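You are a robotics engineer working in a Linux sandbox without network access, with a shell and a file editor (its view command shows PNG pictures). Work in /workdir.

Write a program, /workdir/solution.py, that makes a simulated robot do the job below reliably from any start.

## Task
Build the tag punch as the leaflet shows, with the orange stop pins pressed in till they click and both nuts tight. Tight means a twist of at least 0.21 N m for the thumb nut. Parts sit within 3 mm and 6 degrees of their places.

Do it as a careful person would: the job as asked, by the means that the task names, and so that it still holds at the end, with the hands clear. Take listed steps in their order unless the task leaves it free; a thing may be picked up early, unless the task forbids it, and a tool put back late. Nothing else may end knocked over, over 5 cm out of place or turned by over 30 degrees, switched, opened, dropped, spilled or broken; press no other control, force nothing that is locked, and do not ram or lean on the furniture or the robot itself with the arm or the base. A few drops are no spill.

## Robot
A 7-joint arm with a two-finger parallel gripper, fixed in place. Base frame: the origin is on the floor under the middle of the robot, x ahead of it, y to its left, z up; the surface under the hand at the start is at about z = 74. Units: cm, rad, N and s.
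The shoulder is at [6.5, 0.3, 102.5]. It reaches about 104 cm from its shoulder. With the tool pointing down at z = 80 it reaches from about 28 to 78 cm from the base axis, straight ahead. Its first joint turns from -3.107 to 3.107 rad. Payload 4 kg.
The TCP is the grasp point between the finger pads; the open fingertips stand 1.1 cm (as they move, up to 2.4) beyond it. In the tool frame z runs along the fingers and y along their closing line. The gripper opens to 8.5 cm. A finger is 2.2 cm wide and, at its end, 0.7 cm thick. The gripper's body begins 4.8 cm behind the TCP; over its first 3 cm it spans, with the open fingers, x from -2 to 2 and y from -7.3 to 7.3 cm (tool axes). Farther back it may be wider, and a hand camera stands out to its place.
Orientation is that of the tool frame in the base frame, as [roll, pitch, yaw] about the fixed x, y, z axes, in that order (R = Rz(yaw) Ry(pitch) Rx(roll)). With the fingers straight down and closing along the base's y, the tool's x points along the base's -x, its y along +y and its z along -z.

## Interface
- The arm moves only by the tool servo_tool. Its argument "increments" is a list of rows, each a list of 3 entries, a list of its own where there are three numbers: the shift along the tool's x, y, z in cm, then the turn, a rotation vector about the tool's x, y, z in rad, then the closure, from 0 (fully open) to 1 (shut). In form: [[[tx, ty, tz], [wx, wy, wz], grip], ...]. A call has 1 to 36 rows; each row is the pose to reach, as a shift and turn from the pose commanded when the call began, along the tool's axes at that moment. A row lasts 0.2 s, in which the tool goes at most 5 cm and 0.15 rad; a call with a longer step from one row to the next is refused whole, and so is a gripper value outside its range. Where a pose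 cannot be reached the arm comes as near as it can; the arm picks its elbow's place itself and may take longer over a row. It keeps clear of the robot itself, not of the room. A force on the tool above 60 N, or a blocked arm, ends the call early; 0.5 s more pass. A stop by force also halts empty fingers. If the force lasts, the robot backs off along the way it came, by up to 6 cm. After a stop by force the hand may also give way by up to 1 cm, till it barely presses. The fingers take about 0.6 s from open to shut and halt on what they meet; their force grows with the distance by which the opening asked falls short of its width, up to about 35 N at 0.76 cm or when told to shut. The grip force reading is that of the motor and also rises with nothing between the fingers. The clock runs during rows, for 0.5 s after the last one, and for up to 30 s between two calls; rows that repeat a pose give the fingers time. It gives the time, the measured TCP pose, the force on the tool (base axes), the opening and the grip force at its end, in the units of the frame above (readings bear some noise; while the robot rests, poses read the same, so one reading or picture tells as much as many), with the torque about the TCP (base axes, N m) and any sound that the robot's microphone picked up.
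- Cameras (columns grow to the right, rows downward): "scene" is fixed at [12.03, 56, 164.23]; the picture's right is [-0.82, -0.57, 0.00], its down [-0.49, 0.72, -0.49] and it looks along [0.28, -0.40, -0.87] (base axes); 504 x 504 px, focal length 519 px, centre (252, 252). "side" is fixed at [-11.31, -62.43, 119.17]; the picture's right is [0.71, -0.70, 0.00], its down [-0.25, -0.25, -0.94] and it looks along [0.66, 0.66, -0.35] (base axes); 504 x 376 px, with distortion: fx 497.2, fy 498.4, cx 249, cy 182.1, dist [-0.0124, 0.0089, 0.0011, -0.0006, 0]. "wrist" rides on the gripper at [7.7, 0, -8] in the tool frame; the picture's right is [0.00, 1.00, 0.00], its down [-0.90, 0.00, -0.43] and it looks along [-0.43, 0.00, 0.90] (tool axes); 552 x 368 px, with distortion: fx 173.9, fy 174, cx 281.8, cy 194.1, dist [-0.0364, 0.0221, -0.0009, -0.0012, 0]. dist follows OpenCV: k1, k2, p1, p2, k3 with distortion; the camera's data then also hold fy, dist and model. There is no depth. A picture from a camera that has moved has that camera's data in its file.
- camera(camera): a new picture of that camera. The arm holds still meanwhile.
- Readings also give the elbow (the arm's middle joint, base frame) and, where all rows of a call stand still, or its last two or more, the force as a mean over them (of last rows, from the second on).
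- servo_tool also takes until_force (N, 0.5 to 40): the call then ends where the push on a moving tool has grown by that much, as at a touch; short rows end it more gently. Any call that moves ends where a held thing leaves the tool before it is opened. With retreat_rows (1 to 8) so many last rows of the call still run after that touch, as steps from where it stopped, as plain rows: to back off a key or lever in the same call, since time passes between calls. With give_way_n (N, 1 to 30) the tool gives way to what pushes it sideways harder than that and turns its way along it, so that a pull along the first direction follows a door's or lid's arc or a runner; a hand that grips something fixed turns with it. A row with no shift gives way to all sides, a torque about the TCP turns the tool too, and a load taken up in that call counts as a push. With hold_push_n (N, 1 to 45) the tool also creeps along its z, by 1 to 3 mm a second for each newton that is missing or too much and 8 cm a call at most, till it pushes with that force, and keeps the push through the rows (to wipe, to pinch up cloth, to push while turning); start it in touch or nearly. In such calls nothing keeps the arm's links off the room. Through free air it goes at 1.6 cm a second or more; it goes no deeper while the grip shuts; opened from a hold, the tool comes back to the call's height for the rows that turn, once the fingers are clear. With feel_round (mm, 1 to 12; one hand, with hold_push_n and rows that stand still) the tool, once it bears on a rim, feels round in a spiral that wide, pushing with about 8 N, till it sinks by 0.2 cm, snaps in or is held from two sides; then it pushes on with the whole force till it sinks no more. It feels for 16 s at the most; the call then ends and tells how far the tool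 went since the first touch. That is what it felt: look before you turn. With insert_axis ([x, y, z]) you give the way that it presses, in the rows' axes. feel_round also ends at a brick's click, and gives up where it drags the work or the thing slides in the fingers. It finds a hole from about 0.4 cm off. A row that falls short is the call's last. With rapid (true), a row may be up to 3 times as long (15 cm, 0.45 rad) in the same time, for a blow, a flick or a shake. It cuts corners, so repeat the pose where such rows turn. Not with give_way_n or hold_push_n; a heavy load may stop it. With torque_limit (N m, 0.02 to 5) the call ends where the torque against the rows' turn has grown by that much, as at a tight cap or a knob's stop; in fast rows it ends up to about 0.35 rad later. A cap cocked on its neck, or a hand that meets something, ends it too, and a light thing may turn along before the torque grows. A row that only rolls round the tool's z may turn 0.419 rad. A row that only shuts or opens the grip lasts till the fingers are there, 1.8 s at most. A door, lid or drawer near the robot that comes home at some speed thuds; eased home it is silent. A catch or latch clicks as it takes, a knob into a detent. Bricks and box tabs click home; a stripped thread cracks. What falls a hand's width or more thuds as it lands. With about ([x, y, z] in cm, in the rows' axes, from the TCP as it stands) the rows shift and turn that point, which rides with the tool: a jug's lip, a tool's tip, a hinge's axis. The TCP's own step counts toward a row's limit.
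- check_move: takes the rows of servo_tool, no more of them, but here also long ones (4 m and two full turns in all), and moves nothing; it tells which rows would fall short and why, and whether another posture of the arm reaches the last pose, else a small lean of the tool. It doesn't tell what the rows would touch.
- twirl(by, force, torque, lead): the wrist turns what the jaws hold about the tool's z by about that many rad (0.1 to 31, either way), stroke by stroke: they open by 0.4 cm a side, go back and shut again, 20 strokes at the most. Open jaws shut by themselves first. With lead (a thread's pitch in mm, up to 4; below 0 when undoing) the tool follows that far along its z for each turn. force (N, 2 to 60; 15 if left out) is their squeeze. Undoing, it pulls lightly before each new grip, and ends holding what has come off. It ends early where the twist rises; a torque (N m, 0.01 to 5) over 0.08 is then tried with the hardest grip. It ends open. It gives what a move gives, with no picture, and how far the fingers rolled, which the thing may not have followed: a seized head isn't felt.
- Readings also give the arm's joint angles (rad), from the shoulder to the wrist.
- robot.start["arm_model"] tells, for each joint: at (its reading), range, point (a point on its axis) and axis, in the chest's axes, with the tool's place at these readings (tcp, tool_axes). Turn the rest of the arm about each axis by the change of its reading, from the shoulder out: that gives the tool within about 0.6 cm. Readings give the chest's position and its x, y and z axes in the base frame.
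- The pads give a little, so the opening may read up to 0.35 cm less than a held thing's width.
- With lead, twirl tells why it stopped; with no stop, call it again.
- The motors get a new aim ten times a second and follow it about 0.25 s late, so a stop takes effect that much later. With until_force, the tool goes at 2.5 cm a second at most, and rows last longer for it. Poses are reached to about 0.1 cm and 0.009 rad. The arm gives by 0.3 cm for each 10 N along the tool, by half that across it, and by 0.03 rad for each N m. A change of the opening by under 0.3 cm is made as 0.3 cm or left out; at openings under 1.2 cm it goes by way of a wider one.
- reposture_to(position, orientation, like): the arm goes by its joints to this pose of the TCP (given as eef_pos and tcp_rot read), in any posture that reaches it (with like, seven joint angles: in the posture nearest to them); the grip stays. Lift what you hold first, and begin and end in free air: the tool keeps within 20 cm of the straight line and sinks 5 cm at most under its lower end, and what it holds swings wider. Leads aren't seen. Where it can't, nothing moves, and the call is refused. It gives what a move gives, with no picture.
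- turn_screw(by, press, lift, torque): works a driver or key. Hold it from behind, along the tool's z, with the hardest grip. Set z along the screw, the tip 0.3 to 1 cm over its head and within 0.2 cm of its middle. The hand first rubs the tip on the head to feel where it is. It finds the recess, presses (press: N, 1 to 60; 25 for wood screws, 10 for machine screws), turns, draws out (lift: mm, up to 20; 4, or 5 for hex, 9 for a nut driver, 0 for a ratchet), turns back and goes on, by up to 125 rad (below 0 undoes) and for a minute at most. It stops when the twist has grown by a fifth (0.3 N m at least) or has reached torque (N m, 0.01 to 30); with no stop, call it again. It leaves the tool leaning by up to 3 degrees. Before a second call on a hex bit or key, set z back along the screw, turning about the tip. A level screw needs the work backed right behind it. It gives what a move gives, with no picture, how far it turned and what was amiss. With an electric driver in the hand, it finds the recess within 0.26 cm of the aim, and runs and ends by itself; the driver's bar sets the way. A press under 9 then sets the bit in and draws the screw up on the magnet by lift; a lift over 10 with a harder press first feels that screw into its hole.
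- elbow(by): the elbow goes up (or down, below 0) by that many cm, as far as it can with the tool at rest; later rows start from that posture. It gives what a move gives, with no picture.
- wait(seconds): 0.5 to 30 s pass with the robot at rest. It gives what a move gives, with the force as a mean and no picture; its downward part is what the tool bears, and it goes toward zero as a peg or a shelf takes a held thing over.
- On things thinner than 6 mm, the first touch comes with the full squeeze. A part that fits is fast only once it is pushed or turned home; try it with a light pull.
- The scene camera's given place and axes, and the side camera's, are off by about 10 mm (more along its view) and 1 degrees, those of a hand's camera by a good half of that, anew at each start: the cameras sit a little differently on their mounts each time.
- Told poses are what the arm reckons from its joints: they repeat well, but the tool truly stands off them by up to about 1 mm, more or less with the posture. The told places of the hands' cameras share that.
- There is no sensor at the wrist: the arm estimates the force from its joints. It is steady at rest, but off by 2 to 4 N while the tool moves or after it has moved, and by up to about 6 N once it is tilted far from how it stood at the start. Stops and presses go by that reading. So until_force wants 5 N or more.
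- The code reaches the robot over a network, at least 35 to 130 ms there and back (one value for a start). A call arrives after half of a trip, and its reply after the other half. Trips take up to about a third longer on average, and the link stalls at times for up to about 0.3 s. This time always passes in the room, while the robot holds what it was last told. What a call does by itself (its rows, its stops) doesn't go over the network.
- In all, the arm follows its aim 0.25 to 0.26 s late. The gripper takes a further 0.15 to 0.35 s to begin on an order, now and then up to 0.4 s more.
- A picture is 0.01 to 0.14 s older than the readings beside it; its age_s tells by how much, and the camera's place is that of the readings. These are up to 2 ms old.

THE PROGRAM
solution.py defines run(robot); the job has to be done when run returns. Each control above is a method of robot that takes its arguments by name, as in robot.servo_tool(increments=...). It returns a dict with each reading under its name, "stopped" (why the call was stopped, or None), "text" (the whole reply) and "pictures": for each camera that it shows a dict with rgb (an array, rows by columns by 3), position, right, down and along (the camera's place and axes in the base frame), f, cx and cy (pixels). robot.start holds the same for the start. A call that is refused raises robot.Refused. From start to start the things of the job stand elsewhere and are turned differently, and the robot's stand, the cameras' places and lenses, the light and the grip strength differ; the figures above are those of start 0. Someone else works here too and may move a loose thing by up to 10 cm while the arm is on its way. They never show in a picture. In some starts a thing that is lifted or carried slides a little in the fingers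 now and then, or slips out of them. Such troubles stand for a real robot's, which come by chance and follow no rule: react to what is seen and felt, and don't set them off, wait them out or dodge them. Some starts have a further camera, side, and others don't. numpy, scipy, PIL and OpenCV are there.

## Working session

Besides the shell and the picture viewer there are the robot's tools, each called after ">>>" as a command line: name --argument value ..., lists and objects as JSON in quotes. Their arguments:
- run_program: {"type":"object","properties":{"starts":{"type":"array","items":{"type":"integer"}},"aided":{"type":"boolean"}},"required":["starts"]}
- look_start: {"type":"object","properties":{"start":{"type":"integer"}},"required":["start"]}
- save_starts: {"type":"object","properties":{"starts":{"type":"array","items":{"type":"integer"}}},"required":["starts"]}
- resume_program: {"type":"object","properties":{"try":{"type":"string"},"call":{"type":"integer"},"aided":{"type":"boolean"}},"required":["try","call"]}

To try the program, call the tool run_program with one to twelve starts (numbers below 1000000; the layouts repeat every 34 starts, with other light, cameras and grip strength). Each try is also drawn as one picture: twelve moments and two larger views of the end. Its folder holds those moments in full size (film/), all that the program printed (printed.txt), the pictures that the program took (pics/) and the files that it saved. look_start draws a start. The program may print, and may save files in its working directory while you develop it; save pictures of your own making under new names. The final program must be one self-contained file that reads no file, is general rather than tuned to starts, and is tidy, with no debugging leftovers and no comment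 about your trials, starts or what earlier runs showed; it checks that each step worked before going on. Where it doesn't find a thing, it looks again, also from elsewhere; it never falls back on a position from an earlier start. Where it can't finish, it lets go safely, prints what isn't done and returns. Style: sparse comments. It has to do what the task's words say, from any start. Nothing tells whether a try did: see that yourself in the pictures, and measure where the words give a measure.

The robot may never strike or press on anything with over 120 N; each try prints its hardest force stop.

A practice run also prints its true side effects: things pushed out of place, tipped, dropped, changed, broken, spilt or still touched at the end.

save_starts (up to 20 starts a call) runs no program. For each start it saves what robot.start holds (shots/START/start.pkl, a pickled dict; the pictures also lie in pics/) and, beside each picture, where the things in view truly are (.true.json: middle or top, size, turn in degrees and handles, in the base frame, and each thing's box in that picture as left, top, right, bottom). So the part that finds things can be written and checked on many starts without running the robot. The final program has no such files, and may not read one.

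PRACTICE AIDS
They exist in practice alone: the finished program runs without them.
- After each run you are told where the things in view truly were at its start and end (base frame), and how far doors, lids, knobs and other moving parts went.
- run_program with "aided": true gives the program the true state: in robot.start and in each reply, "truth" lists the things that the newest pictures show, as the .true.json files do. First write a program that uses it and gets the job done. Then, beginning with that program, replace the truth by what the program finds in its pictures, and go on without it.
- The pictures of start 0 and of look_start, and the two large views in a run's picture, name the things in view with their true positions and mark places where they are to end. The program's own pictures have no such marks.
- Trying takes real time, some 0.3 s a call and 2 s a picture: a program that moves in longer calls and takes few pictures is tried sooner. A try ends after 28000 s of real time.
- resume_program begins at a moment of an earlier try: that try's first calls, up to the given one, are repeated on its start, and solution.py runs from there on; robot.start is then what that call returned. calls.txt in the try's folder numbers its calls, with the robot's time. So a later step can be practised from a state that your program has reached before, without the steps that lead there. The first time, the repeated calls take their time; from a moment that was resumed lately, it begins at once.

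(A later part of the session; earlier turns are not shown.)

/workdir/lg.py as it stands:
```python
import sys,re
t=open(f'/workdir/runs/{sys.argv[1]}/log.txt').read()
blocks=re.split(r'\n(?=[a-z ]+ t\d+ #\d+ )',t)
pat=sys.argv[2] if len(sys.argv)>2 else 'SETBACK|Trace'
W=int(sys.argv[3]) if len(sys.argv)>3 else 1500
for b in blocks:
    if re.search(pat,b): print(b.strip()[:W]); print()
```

```bash
cd /workdir && cat src/60_job.py
```

```text
# ---------------------------------------------------------------- the job

class Job:
    def __init__(self, robot):
        self.robot = robot
        self.arm = Arm(robot)
        self.camera = Camera(robot, self.arm)
        self.bench = Bench()
        self.planner = Planner(self.arm, self.bench)
        self.todo = list(SEATS)
        self.held = None
        self.taken_at = None  # the hand's pose when it took that part
        self.doubt = None  # the kind of part that was last not where it should be, and where that was
        self.misses = []  # the places of such doubts since a part was last fitted
        self.rolled = {}  # how far each nut has been turned
        self.views = []  # the last survey's pictures, till a part is taken
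        self.surveys = 0

    # ---- getting about

    def load(self, hand=Pose()):
        return [solid.placed(hand) for solid in self.held.solids] if self.held else []

    def safe_height(self, hand, over=STUD_TOP + 1.5):
        """The height of the TCP at which fingers and load pass that far over the table."""
        return TABLE + over + hand.p[2] - lowest(self.load() + finger_solids(0), hand)

    def travel(self, goal):
        """Goes over whatever is in the way. A part that could roll off if it fell is carried low and slowly."""
        arm, obstacles = self.arm, self.bench.obstacles()
        over, step = (PUNCH.height + 0.6, 1.7) if self.held and self.held.kind.round else (STUD_TOP + 1.5, 3.5)

        def at(hand, z):
            return arm.drawn_in(hand.raised(z - hand.p[2]))

        def needed(hand):
            heights = self.safe_height(hand, over) + np.arange(21)
            return next((z for z in heights if obstacles.room(at(hand, z), arm.opening, self.load()) >= 1), heights[-1])

        hands = [arm.aim] + arm.arc(arm.aim, goal, step)
        needs, rows = np.array([needed(hand) for hand in hands]), np.arange(len(hands))
        needs[[0, -1]] = np.maximum(needs[[0, -1]], (arm.aim.p[2], goal.p[2]))
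        heights = [np.max(needs - step * np.maximum(abs(rows - row) - 2, 0)) for row in rows]
        arrived = arm.run(arm.shaft(arm.aim, heights[0]) + list(map(at, hands, heights)) + arm.shaft(goal, heights[-1])[::-1])
        self.check_hold()
        if not arrived:
            raise Setback("the arm stopped on its way", goal)

    def shift_to(self, goal):
        """Goes straight to a pose close by, or else over the top."""
        arm = self.arm
        hands = between(arm.aim, goal, 1.0)
        if (len(hands) < 13 and abs(arm.twist(goal) - arm.joints[6]) < 2
                and self.bench.obstacles().least_room(hands, arm.opening, enough=AMPLE) >= AMPLE):
            arm.move(goal)
        else:
            self.travel(goal)

    def rise(self, z):
        self.arm.run(self.arm.shaft(self.arm.aim, z))

    def straighten(self):
        """Takes the arm back to its elbow-up posture if it has strayed from it."""
        arm = self.arm
        if arm.joints[1] > -0.1 and abs(arm.joints[2]) < 0.8 and abs(arm.joints[4]) < 2.2 and abs(arm.joints[6]) < 2.95:
            return
        note("unwind", arm.joints)  #D
        self.rise(110)
        azimuth = arm.polar(arm.aim.p)[0]
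        for azimuth, radius in ((azimuth, 42), (azimuth, 50), (0.3, 42), (0.3, 50)):
            try:
                return arm.unwind(Pose(arm.point(azimuth, radius, 110), hand_axes(azimuth)))
            except self.robot.Refused:
                continue

    # ---- looking about

    def survey(self):
        """Sweeps the table with the hand camera, each time from somewhat other places; gives close pictures of the base."""
        arm = self.arm
        self.rise(108)
        self.straighten()
        azimuths = np.radians([-45, -12, 21, 54, 87]) + (0, 0.2, -0.15)[self.surveys % 3]
        if arm.polar(arm.aim.p)[0] > 0.4:
            azimuths = azimuths[::-1]
        self.surveys += 1
        self.views = []
        for radius, lean, sweep in ((42, 0, azimuths), (56, 0.45, azimuths[::-1])):
            for azimuth in sweep:
                arm.run(arm.arc(arm.aim, Pose(arm.point(azimuth, radius, 108), hand_axes(azimuth, lean))))
                self.views.append(self.camera.look())
        self.bench.lay_out(self.views)
        # Close pictures of the base from several sides also settle how the camera sits on the hand.
        close = self.look_round(self.bench.base.middle, 16.5)
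        self.bench.refit_base(self.views + close, calibrate=not self.bench.fitted)
        note("mount", self.camera.mount.p, turn_of(self.camera.mount.R))  #D
        return close

    def look_round(self, place, height):
        """Pictures of a place from four sides."""
        arm, obstacles, views = self.arm, self.bench.obstacles(), []
        for twist in np.copysign(1, arm.joints[6]) * np.array([2.2, 0.75, -0.75, -2.2]) + (0.3, 0, -0.3)[self.surveys % 3]:
            heading = arm.polar(place)[0] + twist
            hands = [arm.drawn_in(Pose((*place[:2], TABLE + z), hand_axes(heading)).moved(-2 * flat(heading)))
                     for z in (height, 16.5, 24)]
            hand = next((hand for hand in hands if arm.reaches(hand) and obstacles.room(hand, arm.opening) > 1.5), None)
            if hand:
                self.shift_to(hand)
                views.append(self.camera.look())
        return views

    def missed(self, thing):
        """How often a part has been sought in vain just here: it may be something else that looks alike."""
        return sum(np.linalg.norm(thing.middle - place) < 1.5 for place in self.misses)

    def round_up(self, kind):
        """Searches for the parts of a kind if one has gone astray or none is known."""
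        bench, near = self.bench, self.bench.base.middle
        wanted = sum(seat.kind is kind for seat in self.todo)

        def known():
            return [thing for thing in bench.loose if thing.kind is kind]

        def lacking():
            return sum(self.missed(thing) < 2 for thing in known()) < wanted

        places = []
        if self.doubt and self.doubt[0] is kind:
            near = self.doubt[1]
            places = sorted((thing.middle for thing in known()), key=lambda place: apart(place, near)) + [near]
            bench.loose = [thing for thing in bench.loose if thing.kind is not kind]
        self.doubt = None
        if not known() and not self.views:
            self.recover()
        if known():
            return
        self.arm.jaws(8.5)
        visited = []
        for place in places + bench.leads(kind, self.views, near):
            if lacking() and len(visited) < 8 and all(apart(place, other) > 4 for other in visited):
                visited.append(place)
                note("\n  search at", place.round(1), "#%d" % len(_tape))  #D
                views = self.look_round(place, 9)
                while len(views) > 1 and lacking() and bench.make_out(kind, views, place):
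                    pass
        if not known():
            self.doubt = kind, near
            raise Setback(f"a {kind.name} is nowhere to be seen")

    # ---- taking a part

    def fetch(self, seat):
        """Takes a part for this seat. If it lies awkwardly, it or its neighbour is first moved elsewhere."""
        kind = seat.kind
        for _ in range(5):
            self.round_up(kind)
            self.straighten()
            things = sorted((thing for thing in self.bench.loose if thing.kind is kind),
                            key=lambda thing: 30 * self.missed(thing) + apart(thing.middle, self.bench.base.middle))
            for thing in things:
                grip = self.planner.to_seat(thing, seat)
                if grip:
                    return self.take(thing, grip)
            if not (any(map(self.put_aside, things + self.bench.crowding(things))) or self.drag(things[0])):
                break
        self.doubt = kind, things[0].middle
        raise Setback(f"no {kind.name} lies where the fingers can take it")

    def put_aside(self, thing):
        """Moves a part to a bare place, if there is a grip for that."""
        grip = self.planner.to_table(thing, False) or (thing.fallen and self.planner.to_table(thing, True))
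        if grip:
            self.take(thing, grip)
            self.set_down(grip.hold)
        return bool(grip)

    def drag(self, thing):
        """Draws a part out of a corner with the shut fingertips, if there is room for that."""
        arm, way = self.arm, self.planner.way_out(thing)
        if way:
            hand, shift = way
            note("\n  drag", thing.middle.round(1), shift.round(1), "tilt %.1f" % hand.tilt, end=" ")  #D
            self.doubt = thing.kind, thing.middle + shift / 2
            arm.jaws(0)
            self.travel(hand.raised(4))
            arm.move(hand.raised(1.2), step=1)
            self.touch_down(hand.p[2] - 0.5)
            arm.ease(arm.aim.moved(shift), limit=6)
            arm.line(arm.aim.raised(3), step=0.8)
            self.withdraw()
        return bool(way)

    def take(self, thing, grip):
        arm, kind, width = self.arm, thing.kind, thing.kind.across(grip.hold)
        self.doubt, views = (kind, thing.middle), []

        def look_again():
            views.append(self.camera.look())
            if not self.bench.refit(thing, views):
                raise Setback(f"the {kind.name} is not where it was seen")

        note("at", thing.pose.p.round(1), "lean %.1f/%.1f along %.1f gap %.2f twist %.1f" % (grip.hand(thing.pose).tilt, np.arcsin(grip.hold.R[0, 2]), grip.hold.inverse().at((0, 0, finger_reach(kind.width)))[0], (grip.opening - width) / 2, arm.twist(grip.hand(thing.pose))), end=" ")  #D
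        arm.jaws(grip.opening)
        self.travel(arm.drawn_in(grip.hand(thing.pose).raised(9)))
        look_again()
        closing = grip.hand(thing.pose).R[:, 1]
        off = (1.2 + (kind.width if thing.fallen else kind.height - kind.grip)) * unit(UP - closing * closing[2])
        arm.move(grip.hand(thing.pose).moved(off), step=1.5)
        look_again()
        grasp = grip.hand(thing.pose)
        arm.move(grasp.moved(off))
        if not arm.ease(grasp):
            if np.linalg.norm(arm.pose.p - grasp.p) > 0.3:
                raise Setback(f"the fingers met something on the way to the {kind.name}", grasp)
            arm.line(arm.aim.raised(0.1))
        views += [self.camera.look()] * 2
        if slid_along(kind, thing.pose, views[-1], self.bench.screens(thing.middle, thing)):
            raise Setback(f"the {kind.name} is not where it was seen")
        self.bench.refit(thing, views)
        arm.jaws(width - kind.squeeze)
        if not -0.6 < arm.opening - width < 0.25:
            arm.jaws(grip.opening)
            raise Setback(f"the fingers did not get the {kind.name}", grasp)
        x, _, z = arm.pose.local(thing.middle)
        self.held = Thing(kind, Pose((x, grip.hold.at(kind.centre)[1], z), grip.hold.R) * Pose(-kind.centre))
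        self.bench.loose.remove(thing)
        self.doubt, self.views, self.taken_at = None, [], arm.pose
        note("open", arm.opening, "held", (self.held.pose.p - grip.hold.p).round(2))  #D
        holes = self.bench.posts_through(thing)
        if holes:
            self.draw_off(np.mean(holes, 0))
        arm.line(arm.aim.raised(4), step=0.6)
        self.check_hold()

    def draw_off(self, pivot):
        """Draws the held part off the posts. It is levelled first, since it would jam aslant."""
        arm = self.arm
        axis = (arm.pose * self.held.pose).R[:, 2]
        note("draw off", axis.round(2), end=" ")  #D
        arm.line(Pose(pivot, turn(np.cross(axis, UP) * np.sign(axis[2]))) * Pose(-pivot) * arm.aim, rest=1, touching=True)
        if not arm.ease(arm.aim.raised(TABLE + STUD_TOP + 1 - pivot[2])):
            raise Setback(f"the {self.held.kind.name} sticks on the posts")

    def check_hold(self):
        arm = self.arm
        if not self.held:
            return
        if arm.reply["stopped"]:
            arm.read(self.robot.wait(seconds=1))
        if arm.opening < self.held.kind.across(self.held.pose) - 0.75 or arm.reply["gripper_force"] < 3:
            kind, self.held = self.held.kind, None
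            self.doubt = kind, arm.pose.p
            raise Setback(f"the {kind.name} slipped out of the fingers")

    def measure_hold(self, view, margin=0.2):
        """Corrects the held part's pose in the hand. It counts as slid or swung where that fits better by margin."""
        kind, others, expected = self.held.kind, self.bench.screens(view.hand.p), view.hand * self.held.pose
        expected = slid_along(kind, expected, view, others) or expected
        pose, support = fit(kind, expected, [view], [0.15, 0.15, 0.005, 0.02, 0.02, 0.02], others, pivot=kind.centre)
        slack = [0.04, 0.1, 0.3, 0.02, 0.1, 0.02]
        slid = max((fit(kind, guess, [view], slack, others, reaches, kind.centre) for guess, reaches in
                    ((align(kind, expected, [view], (0, 0, 0.9), others), (2, 1.5, 1.5)), (expected, WIDE))),
                   key=lambda entry: entry[1])
        note("hold[%.2f %s %s | %.2f %s %.2f]" % (support, expected.local(pose.p).round(2), turn_of(expected.R.T @ pose.R).round(3), slid[1], expected.local(slid[0].p).round(2), turn_of(expected.R.T @ slid[0].R)[1]), end=" ")  #D
        if slid[1] > max(support + margin, 0.6):
            pose = slid[0]
            note("SLID", end=" ")  #D
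        elif kind.round and not (kind is PUNCH and angle_between(pose, expected) > 0.03):
            pose = Pose(pose.p, expected.R)
        self.held.pose = view.hand.inverse() * pose
        snap(view, kind, view.hand * self.held.pose, others)  #D

    def set_down(self, hold):
        """Sets the held part down on a bare place, upright if the hold allows, or else back where it was."""
        arm, kind = self.arm, self.held.kind
        pose = (self.planner.way_down(kind, hold, arm.pose.p)
                or (kind.round and self.planner.way_down(kind, hold, arm.pose.p, lying=True))
                or self.taken_at * self.held.pose)
        note("\n  set down at", pose.p.round(1), "tilt %.1f twist %.1f" % (pose.tilt, arm.twist(pose * self.held.pose.inverse())), end=" ")  #D
        self.travel((pose * self.held.pose.inverse()).raised(4))
        if pose.tilt < 0.1:
            self.measure_hold(self.camera.look())
        hand = pose * self.held.pose.inverse()
        arm.move(hand.raised(1.2), step=1)
        self.touch_down(hand.p[2] - 1)
        self.release(gently=True)
        if pose.tilt < 0.1:
            self.bench.loose.append(Thing(kind, pose))
        else:
            place = pose.at(kind.centre)
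            arm.jaws(8.5)
            if not self.bench.make_out(kind, self.look_round(place, 9), place):
                self.doubt = kind, place

    def touch_down(self, floor):
        """Lowers the hand till it bears lightly on something, at most to the height floor."""
        arm = self.arm
        idle = arm.force[2]
        arm.ease(arm.aim.raised(min(floor + 1.4 - arm.aim.p[2], -0.1)))
        while arm.force[2] - idle < 4.5 and arm.aim.p[2] > floor:
            if not arm.line(arm.aim.raised(-0.15), touching=True):
                break
        note("down %.2f F%s" % (arm.pose.p[2] - floor - 1, arm.force.round()))  #D
        self.check_hold()

    def release(self, gently=False):
        """Lets go; if gently, the fingers first stay close round the part till it is at rest."""
        arm, width = self.arm, self.held.kind.across(self.held.pose)
        arm.relax()
        if gently:
            arm.jaws(width + 0.2)
            arm.read(self.robot.wait(seconds=1))
        arm.jaws(width + 0.8)
        self.held = None
        arm.move(arm.aim.raised(2.5), step=0.8)

    # ---- fitting it

    def place(self, seat):
        kind, self.arm.clicked = seat.kind, False
        if not self.insert(seat, False):
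            note("\n  AGAIN", end=" ")  #D
            self.withdraw()
            if not (self.held and self.insert(seat, True)):
                raise Setback(f"the {kind.name} did not go in")
        self.release()
        if not self.bench.filled(seat, [self.camera.look()]):
            self.doubt = kind, self.arm.pose.p
            raise Setback(f"the {kind.name} is not seen in its seat")

    def insert(self, seat, again):
        """Lines the held part up and lowers it; tells whether it went in. A second attempt feels about more widely."""
        arm, bench, kind = self.arm, self.bench, seat.kind
        spin = self.planner.way_in(seat, self.held.pose, kind.width + 0.8)
        if spin is None:
            raise Setback(f"there is no room to bring the {kind.name} in")

        def hand(z):
            return bench.base.pose * seat.pose(z, spin) * self.held.pose.inverse()

        note("  spin %.2f twist %.1f" % (spin, arm.twist(hand(0))), end=" ")  #D
        over = seat.gates[0] + 3.5 if seat.gates[0] == BASE_TOP else STUD_TOP + 1.5
        ready = hand(over)
        if seat.gates[0] > BASE_TOP:
            obstacles, side = bench.obstacles(), bench.base.pose.R[:, 1]
            sides = sorted((side, -side), key=lambda way: way @ ready.R[:, 0], reverse=again)
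            ready = next((pose for pose in (ready.moved(7 * way) for way in sides)
                          if arm.reaches(pose) and obstacles.room(pose, arm.opening, self.load()) > 1.0), ready)
        self.travel(arm.drawn_in(ready))
        view, planned = self.camera.look(), self.held.pose
        self.measure_hold(view, 0.05 if again else 0.2)
        if np.linalg.norm(self.held.pose.p - planned.p) > 1.2:
            return False
        bench.refit_base([view], self.load(view.hand))
        arm.move(arm.drawn_in(hand(over)), step=1.7)
        arm.move(hand(seat.gates[0] + 0.6), step=1.2, rest=1)
        if seat.gates[0] == BASE_TOP:
            view = self.camera.look()
            bench.refit_base([view], self.load(view.hand))
        stops = [gate + 0.3 for gate in seat.gates[1:]] + [seat.z + seat.drop]
        return all(self.thread(seat, hand, gate, stop, 36 if again and gate == seat.gates[0] else 12)
                   for gate, stop in zip(seat.gates, stops))

    def thread(self, seat, hand, gate, stop, pecks):
        """Pecks about till the held part passes the height gate, then lowers it to stop; tells whether it got there."""
        arm, kind = self.arm, seat.kind

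        def depth():
            return gate - self.bench.base.pose.local((arm.pose * self.held.pose).p)[2]

        for k in range(pecks):
            offset = 0.6 * seat.catch * np.sqrt(k) * flat(2.4 * k)
            arm.line(hand(gate + 0.3).moved(offset), step=0.3, rest=1)
            arm.line(hand(gate - 0.3).moved(offset), step=0.15, touching=True)
            if kind is PIN:
                idle = arm.force
                for most in (8, min(24, 0.6 * arm.reply["gripper_force"])):
                    arm.press(hand(gate).p + offset, idle, most, hand(stop).p[2])
                    if depth() < 0.09:
                        break
            self.check_hold()
            note("(%.1f %.1f %.1f F%.0f)" % (*(10 * (hand(gate) * self.held.pose).local((arm.pose * self.held.pose).p)), arm.force[2]), end="")  #D
            if kind is PIN:
                if arm.clicked or depth() > 0.22:
                    return True
            elif depth() > 0.13:
                arrived = arm.ease(hand(stop).moved(offset), limit=10, step=0.3 if gate - stop < 1.5 else 0.5)
                note("->%.2f F%s" % (gate - depth(), arm.force.round()), end=" ")  #D
                if arrived or depth() > 0.6:
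                    self.held.pose = self.held.pose.moved(-offset @ arm.pose.R)
                    return arrived or (gate == seat.gates[-1] and kind is not BUTTON)
            arm.line(hand(gate + 0.3).moved(offset), step=0.3, touching=True)
        return False

    def over_seat(self, seat, z, opening):
        """The upright hand with its fingertips at the height z over a seat."""
        hold = Pose((z - seat.z - seat.drop + finger_reach(opening)) * UP, hand_axes(0)).inverse()
        spin = self.planner.way_in(seat, hold, opening + 0.8)
        if spin is None:
            raise Setback(f"there is no room over the {seat.kind.name}")
        return self.bench.base.pose * seat.pose(seat.z + seat.drop, spin) * hold.inverse()

    def finish(self, seat):
        """Books a part that is seen in its seat; a pin that has not clicked yet is pressed home first."""
        if seat.kind is PIN and not self.arm.clicked:
            self.press_home(seat)
        self.doubt, self.arm.clicked = None, False
        self.todo.remove(seat)
        self.bench.fitted.append(Thing(seat.kind, seat.pose(seat.z)))

    def press_home(self, seat):
        """Presses a pin with the shut fingertips till it clicks."""
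        arm = self.arm
        home = self.over_seat(seat, seat.z + PIN.height, 0)
        arm.move(arm.aim.raised(1))
        arm.jaws(0)
        self.shift_to(home.raised(1.5))
        for _ in range(3):
            arm.move(home.raised(0.8), step=0.4, rest=1)
            arm.press(home.p, arm.force, 51, home.p[2] - 0.3)
            done = arm.clicked or arm.pose.p[2] < home.p[2] + 0.12
            arm.line(home.raised(2), step=0.5)
            if done:
                return
        raise Setback("the stop pin did not click")

    # ---- the nuts

    def turn_nut(self, seat):
        """Gives a nut up to two turns; tells whether it was tight already."""
        arm, rolled = self.arm, self.rolled.get(seat, 0.0)
        self.straighten()
        arm.jaws(NUT.width + 1.0)
        z = max(NUT_TIGHT, seat.z - rolled * LEAD / (2 * np.pi))
        self.shift_to(self.over_seat(seat, z + NUT.grip, NUT.width).raised(2.5))
        view = self.camera.look()
        self.bench.refit_base([view])
        seen = self.bench.sighted(seat, [view], z)
        grasp = self.over_seat(seat, z + NUT.grip, NUT.width)
        arm.move(grasp.raised(2.5), rest=1)
        if not arm.ease(grasp):
            raise Setback("the fingers met something on the way to the thumb nut", grasp)
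        turned, tight = arm.twirl(12)
        self.rolled[seat] = rolled + turned
        note("twirl(%.1f z%.2f %s)" % (rolled + turned, arm.pose.p[2] - grasp.p[2] + z, arm.reply["stopped"]), np.round(arm.joints, 1))  #D
        if tight and rolled + turned < 22 and seen and seen > NUT_TIGHT + 0.3:
            self.rolled[seat] = max(0.0, rolled + turned - arm.twirl(-4)[0])
            tight = False
        arm.jaws(NUT.width + 1.0)
        arm.move(arm.aim.raised(3.5), step=0.8)
        return tight and turned < 1.5

    def tighten(self):
        """Turns the nuts by turns, so that the head plate stays level, till neither gives any more."""
        firm = 0
        for seat in SEATS[-2:] * 9:
            firm = firm + 1 if self.turn_nut(seat) else 0
            if firm == 2:
                return
        raise Setback("the thumb nuts do not come tight")

    # ---- keeping on

    def withdraw(self):
        """Lifts the hand clear. A part that sticks on the way is left where it is."""
        arm = self.arm
        arm.aim = arm.pose
        top = self.safe_height(arm.pose)
        if self.held and apart(arm.pose.p, self.bench.base.middle) < 12 and arm.pose.p[2] < top - 1:
            if not arm.ease(arm.aim.raised(top - 1 - arm.aim.p[2]), limit=12) and arm.pose.p[2] < top - 2:
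                self.doubt = self.held.kind, arm.pose.p
                self.release()
        self.rise(top)
        self.check_hold()

    def recover(self):
        """Gets the hand clear and finds everything anew. A part that got away may have dropped into its seat."""
        self.withdraw()
        if self.held:
            self.straighten()
            self.set_down(self.held.pose)
        close, self.arm.clicked = self.survey(), False
        if self.doubt:
            for seat in [seat for seat in self.todo if seat.kind is self.doubt[0]]:
                if self.bench.filled(seat, close):
                    self.finish(seat)
        self.bench.take_stock(self.views, [seat.kind for seat in self.todo])

    def build(self):
        """Fits the parts in order and tightens the nuts; gives what is not done."""
        troubled, failures = True, 0
        while failures < 15:
            try:
                if troubled:
                    note("\nrecover t%.0f #%d" % (self.arm.reply["t"], len(_tape)), end=" ")  #D
                    self.recover()
                    troubled = False
                note("\n%s t%.0f #%d" % (self.todo[0].kind.name if self.todo else "tighten", self.arm.reply["t"], len(_tape)), end=" ")  #D
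                if not self.todo:
                    self.tighten()
                    return []
                seat = self.todo[0]
                self.fetch(seat)
                self.place(seat)
                self.finish(seat)
                failures, self.misses, self.planner.shunned = 0, [], []
            except (Setback, self.robot.Refused) as setback:
                print(f"Setback: {setback}.")
                note("\n  SETBACK #%d" % len(_tape), setback, extra(self.arm.reply))  #D
                troubled, failures = True, failures + (1 if self.todo else 3)
                self.misses += [self.doubt[1]] if self.doubt else []
                self.planner.shunned += filter(None, [getattr(setback, "hand", None)])
        return [seat.kind.name for seat in self.todo] + ["tightening the nuts"]

    def leave(self):
        try:
            if self.held:
                self.touch_down(TABLE)
                self.release()
        except Setback as setback:
            print(f"Setback: {setback}.")
        self.rise(104)


def run(robot):
    job = Job(robot)
    undone = job.build()
    job.leave()
    print("Not done: " + ", ".join(undone) if undone else "The tag punch is built.")
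```

>>> run_program --starts '[110,3,7,12]'

```text
start 110: the program ran to its end; ended at 5653 s after 4062 calls; force stops 0; side effects: none; picture: runs/041_start110/film.png
truly, at the start (base frame, cm): punch base middle [39.1, 48.3, 80.1], turned -42.0 degrees; die plate middle [18.0, 72.6, 75.6], turned 42.0 degrees; stripper plate middle [61.2, 27.7, 75.6], turned 53.0 degrees; punch plate middle [12.7, 78.4, 75.6], turned 42.0 degrees; head plate middle [60.1, 11.8, 74.6], turned -168.0 degrees; die button middle [24.5, 63.7, 74.9], turned -1.0 degrees; hole punch middle [27.3, 47.0, 76.4], turned 76.0 degrees; die button middle [23.9, 48.9, 74.9], turned 61.0 degrees; hole punch middle [34.3, 28.9, 76.4], turned 92.0 degrees; die button middle [48.9, 21.5, 74.9], turned 47.0 degrees; hole punch middle [46.4, 18.1, 76.4], turned -57.0 degrees; spacer collar middle [47.6, 54.0, 74.4], turned 60.0 degrees; rubber spring middle [15.5, 46.6, 75.2], turned -13.0 degrees; washer middle [26.9, 71.3, 75.3], turned -42.0 degrees; spacer collar middle [53.6, 49.4, 74.4], turned -54.0 degrees; rubber spring middle [26.6, 55.5, 75.2], turned -79.0 degrees
truly, at the end (base frame, cm): punch base middle [39.1, 48.3, 80.1], turned -42.0 degrees; die plate middle [38.7, 47.9, 76.6], turned 138.0 degrees; stripper plate middle [38.8, 47.9, 78.2], turned 138.0 degrees; punch plate middle [38.7, 47.9, 81.4], turned 138.0 degrees; head plate middle [38.8, 47.9, 83.4], turned -42.0 degrees; die button middle [35.6, 50.7, 76.1], turned -105.0 degrees; hole punch middle [35.6, 50.6, 80.4], turned 107.0 degrees; die button middle [41.8, 45.0, 76.1], turned -91.0 degrees; hole punch middle [38.7, 47.9, 80.4], turned 95.0 degrees; die button middle [38.7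, 47.9, 76.1], turned 45.0 degrees; hole punch middle [41.8, 45.1, 80.4], turned 5.0 degrees; spacer collar middle [44.5, 42.6, 77.4], turned 18.0 degrees; rubber spring middle [44.5, 42.6, 79.8], turned -163.0 degrees; washer middle [44.5, 42.6, 84.2], turned -56.0 degrees; spacer collar middle [33.0, 53.1, 77.4], turned -61.0 degrees; rubber spring middle [32.9, 53.1, 79.8], turned -147.0 degrees
Setback: the thumb nut slipped out of the fingers.
Setback: the fingers did not get the die button.
Setback: the arm stopped on its way.
Setback: the thumb nut is not seen in its seat.
Setback: the thumb nut did not go in.
Setback: the thumb nut did not go in.
Setback: the thumb nut did not go in.
Setback: the thumb nut slipped out of the fingers.
Setback: the arm stopped on its way.
Setback: the thumb nut did not go in.
Setback: the thumb nut did not go in.
Setback: the thumb nut did not go in.
Setback: the thumb nut did not go in.
Setback: the thumb nut did not go in.
Setback: the thumb nut did not go in.
Setback: the thumb nut did not go in.
Setback: the thumb nut slipped out of the fingers.
Setback: the thumb nut slipped out of the fingers.
Not done: thumb nut, thumb nut, tightening the nuts

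start 3: the program ran to its end; ended at 1634 s after 1110 calls; force stops 0; side effects: none; picture: runs/041_start3/film.png
truly, at the start (base frame, cm): punch base middle [44.9, 43.2, 80.1], turned 123.0 degrees; die plate middle [24.2, 58.3, 75.6], turned 56.0 degrees; stripper plate middle [59.3, 21.4, 75.6], turned 39.0 degrees; punch plate middle [17.8, 62.6, 75.6], turned 56.0 degrees; head plate middle [64.0, 8.6, 75.4], turned 15.0 degrees; die button middle [24.6, 38.0, 74.9], turned -133.0 degrees; hole punch middle [34.6, 37.2, 76.4], turned -57.0 degrees; die button middle [20.7, 41.9, 74.9], turned -149.0 degrees; hole punch middle [40.9, 32.8, 76.4], turned 119.0 degrees; die button middle [51.5, 56.0, 74.9], turned -163.0 degrees; hole punch middle [42.5, 23.4, 76.4], turned -116.0 degrees; spacer collar middle [47.4, 59.8, 74.4], turned 76.0 degrees; rubber spring middle [27.3, 49.3, 75.2], turned -141.0 degrees; washer middle [33.1, 71.5, 75.3], turned -45.0 degrees; spacer collar middle [32.3, 34.3, 74.4], turned 39.0 degrees; rubber spring middle [31.7, 80.1, 75.2], turned 127.0 degrees
truly, at the end (base frame, cm): punch base middle [44.9, 43.2, 80.1], turned 123.0 degrees; die plate middle [45.4, 43.6, 76.6], turned 123.0 degrees; stripper plate middle [45.4, 43.6, 78.2], turned 123.0 degrees; punch plate middle [45.4, 43.6, 81.4], turned 123.0 degrees; head plate middle [45.4, 43.6, 83.4], turned 123.0 degrees; die button middle [45.4, 43.6, 76.1], turned -129.0 degrees; hole punch middle [45.4, 43.7, 80.4], turned -69.0 degrees; die button middle [43.1, 47.1, 76.1], turned 14.0 degrees; hole punch middle [47.7, 40.2, 80.4], turned 178.0 degrees; die button middle [47.7, 40.1, 76.1], turned 122.0 degrees; hole punch middle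 [43.1, 47.1, 80.4], turned -68.0 degrees; spacer collar middle [41.1, 50.1, 77.4], turned 48.0 degrees; rubber spring middle [41.1, 50.1, 79.8], turned -72.0 degrees; washer middle [41.2, 50.1, 84.2], turned -72.0 degrees; spacer collar middle [49.7, 37.0, 77.4], turned 5.0 degrees; rubber spring middle [49.6, 37.1, 79.8], turned 83.0 degrees
Setback: the spacer collar slipped out of the fingers.
Setback: the hole punch slipped out of the fingers.
The tag punch is built.

start 7: the program ran to its end; ended at 2204 s after 1444 calls; force stops 0; side effects: none; picture: runs/041_start7/film.png
truly, at the start (base frame, cm): punch base middle [39.7, 47.2, 80.1], turned -42.0 degrees; die plate middle [18.9, 66.0, 75.6], turned 47.0 degrees; stripper plate middle [56.6, 19.6, 75.6], turned 33.0 degrees; punch plate middle [13.2, 71.3, 75.6], turned 47.0 degrees; head plate middle [80.4, 22.8, 74.6], turned 47.0 degrees; die button middle [48.3, 52.1, 74.9], turned -150.0 degrees; hole punch middle [40.5, 25.3, 76.4], turned 5.0 degrees; die button middle [31.3, 43.6, 74.9], turned 115.0 degrees; hole punch middle [48.5, 37.1, 76.4], turned -66.0 degrees; die button middle [40.6, 62.2, 74.9], turned -94.0 degrees; hole punch middle [38.8, 30.2, 76.4], turned -47.0 degrees; spacer collar middle [23.7, 58.7, 74.4], turned -156.0 degrees; rubber spring middle [27.8, 37.3, 75.2], turned 112.0 degrees; washer middle [32.2, 70.1, 75.3], turned -59.0 degrees; spacer collar middle [53.0, 48.9, 74.4], turned 127.0 degrees; rubber spring middle [10.7, 52.8, 75.2], turned 54.0 degrees
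truly, at the end (base frame, cm): punch base middle [39.7, 47.2, 80.1], turned -42.0 degrees; die plate middle [39.2, 46.7, 76.6], turned 138.0 degrees; stripper plate middle [39.3, 46.7, 78.2], turned 138.0 degrees; punch plate middle [39.3, 46.7, 81.4], turned 138.0 degrees; head plate middle [39.3, 46.7, 83.4], turned 138.0 degrees; die button middle [36.2, 49.5, 76.1], turned 140.0 degrees; hole punch middle [42.4, 43.9, 80.4], turned 67.0 degrees; die button middle [42.4, 43.9, 76.1], turned 178.0 degrees; hole punch middle [36.2, 49.6, 80.4], turned -78.0 degrees; die button middle [39.3, 46.7, 76.1], turned -74.0 degrees; hole punch middle [39.3, 46.8, 80.4], turned -45.0 degrees; spacer collar middle [45.1, 41.5, 77.4], turned -119.0 degrees; rubber spring middle [45.0, 41.5, 79.8], turned -102.0 degrees; washer middle [45.0, 41.4, 84.2], turned -58.0 degrees; spacer collar middle [33.6, 52.0, 77.4], turned 124.0 degrees; rubber spring middle [33.5, 52.0, 79.8], turned 11.0 degrees
Setback: the spacer collar slipped out of the fingers.
Setback: the head plate slipped out of the fingers.
Setback: the head plate slipped out of the fingers.
Setback: the thumb nut is not seen in its seat.
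The tag punch is built.

start 12: the program ran to its end; ended at 7224 s after 5073 calls; force stops 0; side effects: none; picture: runs/041_start12/film.png
truly, at the start (base frame, cm): punch base middle [32.4, 34.7, 80.1], turned -135.0 degrees; die plate middle [12.1, 66.5, 75.6], turned 34.0 degrees; stripper plate middle [51.3, 21.8, 75.6], turned 44.0 degrees; punch plate middle [7.7, 73.0, 75.6], turned 34.0 degrees; head plate middle [67.2, 13.9, 74.6], turned 53.0 degrees; die button middle [15.9, 56.8, 74.9], turned 96.0 degrees; hole punch middle [20.4, 35.2, 76.4], turned -59.0 degrees; die button middle [12.3, 37.0, 74.9], turned -22.0 degrees; hole punch middle [48.7, 42.1, 76.4], turned -8.0 degrees; die button middle [42.3, 13.3, 74.9], turned -136.0 degrees; hole punch middle [44.4, 46.4, 76.4], turned -84.0 degrees; spacer collar middle [8.5, 52.5, 74.4], turned -109.0 degrees; rubber spring middle [28.5, 44.8, 75.2], turned -178.0 degrees; washer middle [24.7, 62.1, 75.3], turned -63.0 degrees; spacer collar middle [14.1, 47.8, 74.4], turned -36.0 degrees; rubber spring middle [24.9, 39.7, 75.2], turned -99.0 degrees
truly, at the end (base frame, cm): punch base middle [32.4, 34.7, 80.1], turned -135.0 degrees; die plate middle [32.0, 35.2, 76.6], turned 44.0 degrees; stripper plate middle [32.0, 35.1, 78.2], turned 45.0 degrees; punch plate middle [31.9, 35.1, 81.4], turned 45.0 degrees; head plate middle [31.9, 35.1, 83.4], turned 45.0 degrees; die button middle [29.0, 32.2, 76.1], turned -151.0 degrees; hole punch middle [34.9, 38.0, 80.4], turned -44.0 degrees; die button middle [34.9, 38.1, 76.1], turned 108.0 degrees; hole punch middle [28.9, 32.2, 80.4], turned 37.0 degrees; die button middle [32.0, 35.1, 76.1], turned -41.0 degrees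; hole punch middle [31.9, 35.1, 80.4], turned -9.0 degrees; spacer collar middle [26.4, 29.6, 77.4], turned -149.0 degrees; rubber spring middle [37.5, 40.6, 79.8], turned -118.0 degrees; washer middle [26.4, 29.6, 84.2], turned 26.0 degrees; spacer collar middle [37.5, 40.6, 77.4], turned 16.0 degrees; rubber spring middle [26.4, 29.6, 79.8], turned -121.0 degrees
Setback: the arm stopped on its way.
Setback: the die button did not go in.
Setback: the die button did not go in.
Setback: the thumb nut is not seen in its seat.
Setback: the thumb nut did not go in.
Setback: the thumb nut did not go in.
Setback: the thumb nut did not go in.
Setback: the thumb nut did not go in.
Setback: the thumb nut did not go in.
Setback: the thumb nut did not go in.
Setback: the thumb nut did not go in.
Setback: the thumb nut did not go in.
Setback: the thumb nut did not go in.
Setback: the thumb nut did not go in.
Setback: the thumb nut did not go in.
Setback: the thumb nut did not go in.
Setback: the thumb nut did not go in.
Setback: the thumb nut did not go in.
Not done: thumb nut, thumb nut, tightening the nuts
```

```bash
cd /workdir && for s in 110 3 7 12; do echo == $s; python3 lg.py 041_start$s 'LAY|FLIP|END|SETBACK' 260 | head -40; done
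```

```text
== 110
recover t0 #0 base [0.46, 0.9, 0.25, 0.22, 0.14, 0.15, 0.22, 0.19, 0.11, 0.13] [38.679 47.754 73.986] -0.737
leaflet 0.82 [60.1 56.  74.5] -0.66
base[0.91 [0.01 0.08] -0.000] mount [-0.241 -0.044 -0.022] [0.009 0.006 0.   ]
leaflet 0.91 [60.2 56.  74.5] -0.67


die button t547 #316 at [10.2 54.1 74. ] lean 0.0/0.0 along 0.0 gap 0.70 twist 0.1 [0.33 [-0.1   0.54  0.  ]] [0.28 [-0.07 -0.43 -0.  ]] [0.20 [-0.01  0.05 -0.  ]] 
  SETBACK #329 the fingers did not get the die button ['mean force: [1.98, -0.88, 0.75]']

rubber spring t1213 #783 base [0.82, 0.82] [38.759 47.781 73.99 ] -0.738
leaflet 0.85 [60.2 56.1 74.4] -0.66
base[0.83 [-0.01  0.02] 0.000] mount [-0.255 -0.061 -0.025] [0.008 0.006 0.001]
leaflet 0.97 [60.2 56.  74.5] -0.67
   pin block 0.98/0.75 0.18/0.24;  

thumb nut t1744 #1147 at [17.3 52.4 74. ] lean 0.0/0.0 along 0.0 gap 0.70 twist -0.0 [0.76 [-0.04  0.19 -0.  ]] [0.64 [ 0.02 -0.06  0.  ]] [0.50 [-0.01 -0.05  0.  ]] open 2.88 held [-0.07  0.   -0.02]
  spin 1.57 twist -0.3 hold[0.50 [ 0.   -0.03 -0.  ] [ 0.00

thumb nut t1839 #1217 leads 0.62[33.  53.4 84.4] 0.78[17.8 56.6 75. ] 0.34[31.3 54.1 78. ] 0.31[32.5 55.4 79.4] 0.30[34.3 48.4 80.4] 0.39[44.  40.6 77.4]

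  search at [17.7 56.7 74.9] #1218
   made out 0.74 [17.7 56.6 75. ] -> 0.95 [17.72 56.73 74.95] [-0. -0.

thumb nut t2199 #1487 at [22.6 44.6 74. ] lean 0.0/0.0 along 0.0 gap 0.70 twist 0.1 [1.00 [ 0.01  0.04 -0.  ]] [0.99 [-0.02 -0.    0.  ]] [0.96 [-0.   -0.01  0.  ]] open 2.95 held [-0.07  0.    0.06]
  spin 1.57 twist -0.3 hold[0.78 [-0.   -0.01  0.  ] [0.008 

thumb nut t2503 #1728 at [16.5 54.3 74. ] lean 0.0/0.0 along 0.0 gap 0.70 twist -0.1 [1.00 [-0.01  0.06 -0.  ]] [1.00 [ 0.01  0.   -0.  ]] [0.95 [ 0.01 -0.01 -0.  ]] open 2.88 held [-0.06  0.    0.05]
  spin 1.57 twist -0.3 hold[0.75 [-0.05 -0.02  0.  ] [ 0.00

thumb nut t2805 #1967 at [23.  44.7 74. ] lean 0.0/0.0 along 0.0 gap 0.70 twist 0.1 [1.00 [-0.    0.04 -0.  ]] [1.00 [ 0.    0.01 -0.  ]] [0.96 [-0.01 -0.02  0.  ]] open 2.95 held [-0.01  0.    0.05]
  spin 1.57 twist -0.3 {#1981 stopped in row 7: the held thi

thumb nut t2894 #2027 leads 0.76[24.2 47.1 75. ] 0.59[32.9 53.1 84.4] 0.29[34.2 54.4 79. ] 0.23[43.4 40.4 77. ] 0.25[44.2 68.6 75. ] 0.20[45.4 64.6 80. ]

  search at [25.2 46.1 87. ] #2028
   made out 0.74 [33.1 54.  83. ] -> 0.35 [32.92 53.94 83.36] [ 0.07 -

thumb nut t3026 #2098 leads 0.68[33.1 53.  85. ] 0.72[24.3 47.3 75. ] 0.37[31.3 54.8 81. ] 0.29[30.8 53.  88.4] 0.25[34.3 51.3 88.4] 0.35[40.1 44.3 77.4]

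  search at [33.1 53.  85. ] #2099
== 3
recover t0 #0 base [0.89, 0.46, 0.21, 0.25, 0.41, 0.39, 0.22, 0.2, 0.17, 0.2] [45.341 43.642 73.996] 2.148
leaflet 0.97 [58.  59.5 74.5] -0.96
base[0.90 [-0.07 -0.02] -0.001] mount [-0.174  0.1    0.011] [-0.004  0.005  0.002]
leaflet 0.98 [58.1 59.5 74.4] -0.

hole punch t1187 #787 at [40.9 32.9 74. ] lean 0.0/0.0 along 0.0 gap 0.70 twist 0.0 [0.90 [-0.01 -0.04 -0.  ]] [0.92 [-0.01  0.   -0.  ]] [0.87 [-0.02 -0.01 -0.  ]] open 1.29 held [-0.07  0.    0.01]
  spin 5.50 twist 0.6 {#801 heard: thud stopped in row 9: th

tighten t1632 #1109 
END real 1701 s, calls 1110, MB 244

== 7
recover t0 #0 unwind [-0.681, 0.394, -1.227, 1.527, 0.374, 1.48, 2.585]
base [0.46, 0.93, 0.48, 0.48, 0.22, 0.25, 0.16, 0.16, 0.26, 0.26] [39.283 46.67  73.988] -0.741
leaflet 0.98 [63.3 54.4 74.5] -0.64
base[0.93 [-0.02  0.03] 0.000] mount [-0.158  0.101  0.5

spacer collar t892 #584 at [ 4.5 59.4 75.2] lean 0.5/1.1 along 0.6 gap 0.70 twist 1.5 [0.82 [-0.01  0.01 -0.  ]] [0.82 [-0.01  0.01 -0.  ]] [0.69 [ 0.01 -0.01 -0.  ]] open 2.31 held [-0.    0.   -0.02]

  set down at [ 4.1 59.5 74. ] tilt 0.0 twist -1.5 {#598 

head plate t1439 #953 at [80.3 22.7 74.1] lean 0.3/0.3 along 0.5 gap 0.70 twist 0.5 [0.96 [-0.03 -0.02 -0.33]] [0.86 [ 0.02 -0.01  0.03]] along[0.71 0.79 0.1] [0.82 [0.02 0.05 0.13]] open 4.0 held [ 0.09  0.   -0.14]
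  spin 3.14 twist 1.5 {#967 stopped in row 

head plate t1529 #1013 leads 0.85[80.6 22.6 74.6] 0.39[82.1  5.6 74.6]

  search at [80.6 22.8 74.6] #1014
   made out 0.95 [80.2 22.4 74.6] -> 0.93 [80.58 22.81 74.58] [ 0.01 -0.01  1.  ] True
at [80.6 22.8 74. ] lean 0.3/0.3 along 0.5 gap 0.70 twist 0.5 [0.9

thumb nut t1789 #1180 at [20.1 53.1 74. ] lean 0.0/0.0 along 0.0 gap 0.70 twist -0.0 [0.78 [ 0.04  0.16 -0.  ]] [0.61 [ 0.01  0.04 -0.  ]] [0.43 [-0.02  0.02 -0.  ]] open 2.92 held [0.03 0.   0.04]
  spin 1.57 twist -0.3 hold[0.51 [0.12 0.06 0.  ] [-0.   -0.05

tighten t2202 #1443 
END real 2126 s, calls 1444, MB 248

== 12
recover t0 #0 base [0.49, 0.95, 0.25, 0.25, 0.21, 0.23, 0.17, 0.2, 0.44, 0.42] [31.886 35.127 73.989] -2.362
leaflet 0.99 [46.4 58.4 74.5] -0.65
base[0.95 [ 0.01 -0.  ] 0.001] mount [ 0.347  0.495 -0.34 ] [ 0.01   0.004 -0.009]
leaflet 0.99 [46.4 58.4 74.6] -0

die button t693 #392 base [0.94, 0.93, 0.21] [31.877 35.112 74.007] -2.363
leaflet 0.99 [46.4 58.4 74.6] -0.65
base[0.94 [-0.01 -0.  ] 0.001] mount [ 0.335  0.492 -0.344] [ 0.01   0.004 -0.009]
leaflet 0.99 [46.4 58.4 74.6] -0.65
   pin block 0.96/0.64 0.29/0.

die button t1089 #670 at [19.  41.6 74. ] lean 0.0/0.0 along 0.0 gap 0.70 twist 0.0 [0.30 [-0.12  0.32  0.  ]] [0.27 [-0.1  -0.27  0.  ]] [0.23 [0.04 0.08 0.  ]] open 1.79 held [0.06 0.   0.06]
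  spin 3.40 twist 0.1 hold[0.15 [-0.11  0.05  0.  ] [0.    0.002 0

thumb nut t2520 #1626 at [35.  54.3 74. ] lean 0.0/0.0 along 0.0 gap 0.70 twist -0.0 [0.79 [ 0.07  0.14 -0.  ]] [0.68 [-0.02 -0.06  0.  ]] [0.55 [-0.03 -0.02  0.  ]] open 2.91 held [-0.03  0.    0.04]
  spin 4.45 twist 1.2 hold[0.59 [-0.03  0.02  0.  ] [ 0.001

thumb nut t2621 #1697 leads 0.68[36.1 42.6 81. ] 0.41[37.4 40.9 84.4] 0.31[38.4 39.4 87.4] 0.33[39.6 35.1 88. ] 0.29[33.4 37.6 75. ] 0.27[37.4 32.6 87.4]

  search at [54.2 -0.1 74.9] #1698
   made out 0.97 [54.2 -0.1 75. ] -> 0.97 [54.25 -0.03 74.95] [-0. -0.

thumb nut t3002 #1967 at [19.2 45.  74. ] lean 0.0/0.0 along 0.0 gap 0.70 twist 0.0 [1.00 [-0.01  0.03 -0.  ]] [0.97 [ 0.01  0.   -0.  ]] [0.92 [-0.01  0.   -0.  ]] open 2.96 held [-0.01  0.    0.07]
  spin 4.45 twist 1.2 hold[0.82 [-0.07  0.06 -0.  ] [ 0.001 

thumb nut t3327 #2209 unwind [1.504, 0.572, 0.829, 1.745, -0.48, 1.033, -1.777]
at [ 9.3 51.  74. ] lean 0.0/0.0 along 0.0 gap 0.70 twist 0.1 [1.00 [ 0.04 -0.01 -0.  ]] [0.94 [-0.02  0.01 -0.  ]] [0.91 [-0.01 -0.   -0.  ]] open 2.96 held [0.03 0.   0.05]
  spi

thumb nut t3669 #2454 at [19.2 44.8 74. ] lean 0.0/0.0 along 0.0 gap 0.70 twist 0.0 [1.00 [ 0.    0.04 -0.  ]] [1.00 [ 0.   -0.02  0.  ]] [0.90 [-0.   -0.01 -0.  ]] open 2.96 held [-0.01  0.    0.03]
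  spin 4.45 twist 1.2 hold[0.80 [-0.02  0.05 -0.  ] [-0.005 

thumb nut t4000 #2695 at [ 6.3 51.4 74. ] lean 0.0/0.0 along 0.0 gap 0.70 twist 0.0 [0.97 [-0.01 -0.04 -0.  ]] [0.97 [-0. -0.  0.]] [0.90 [ 0.01  0.03 -0.  ]] open 2.96 held [-0.03  0.    0.04]
  spin 4.45 twist 1.2 hold[0.76 [-0.06  0.07 -0.  ] [ 0.002 -0.009

thumb nut t4333 #2937 at [19.1 44.8 74. ] lean 0.0/0.0 along 0.0 gap 0.70 twist 0.0 [1.00 [-0.03  0.03 -0.  ]] [0.97 [ 0.02 -0.01  0.  ]] [0.90 [ 0. -0. -0.]] open 2.91 held [-0.03  0.   -0.02]
  spin 4.45 twist 1.2 hold[0.82 [-0.03  0.06 -0.  ] [-0.001 -0.005

thumb nut t4669 #3183 at [ 6.3 51.4 74. ] lean 0.0/0.0 along 0.0 gap 0.70 twist 0.0 [1.00 [ 0.01  0.02 -0.  ]] [0.97 [-0.01 -0.    0.  ]] [0.93 [ 0. -0.  0.]] open 2.91 held [-0.01  0.    0.02]
  spin 4.45 twist 1.2 hold[0.80 [-0.05  0.06 -0.  ] [ 0.006 -0.017
```

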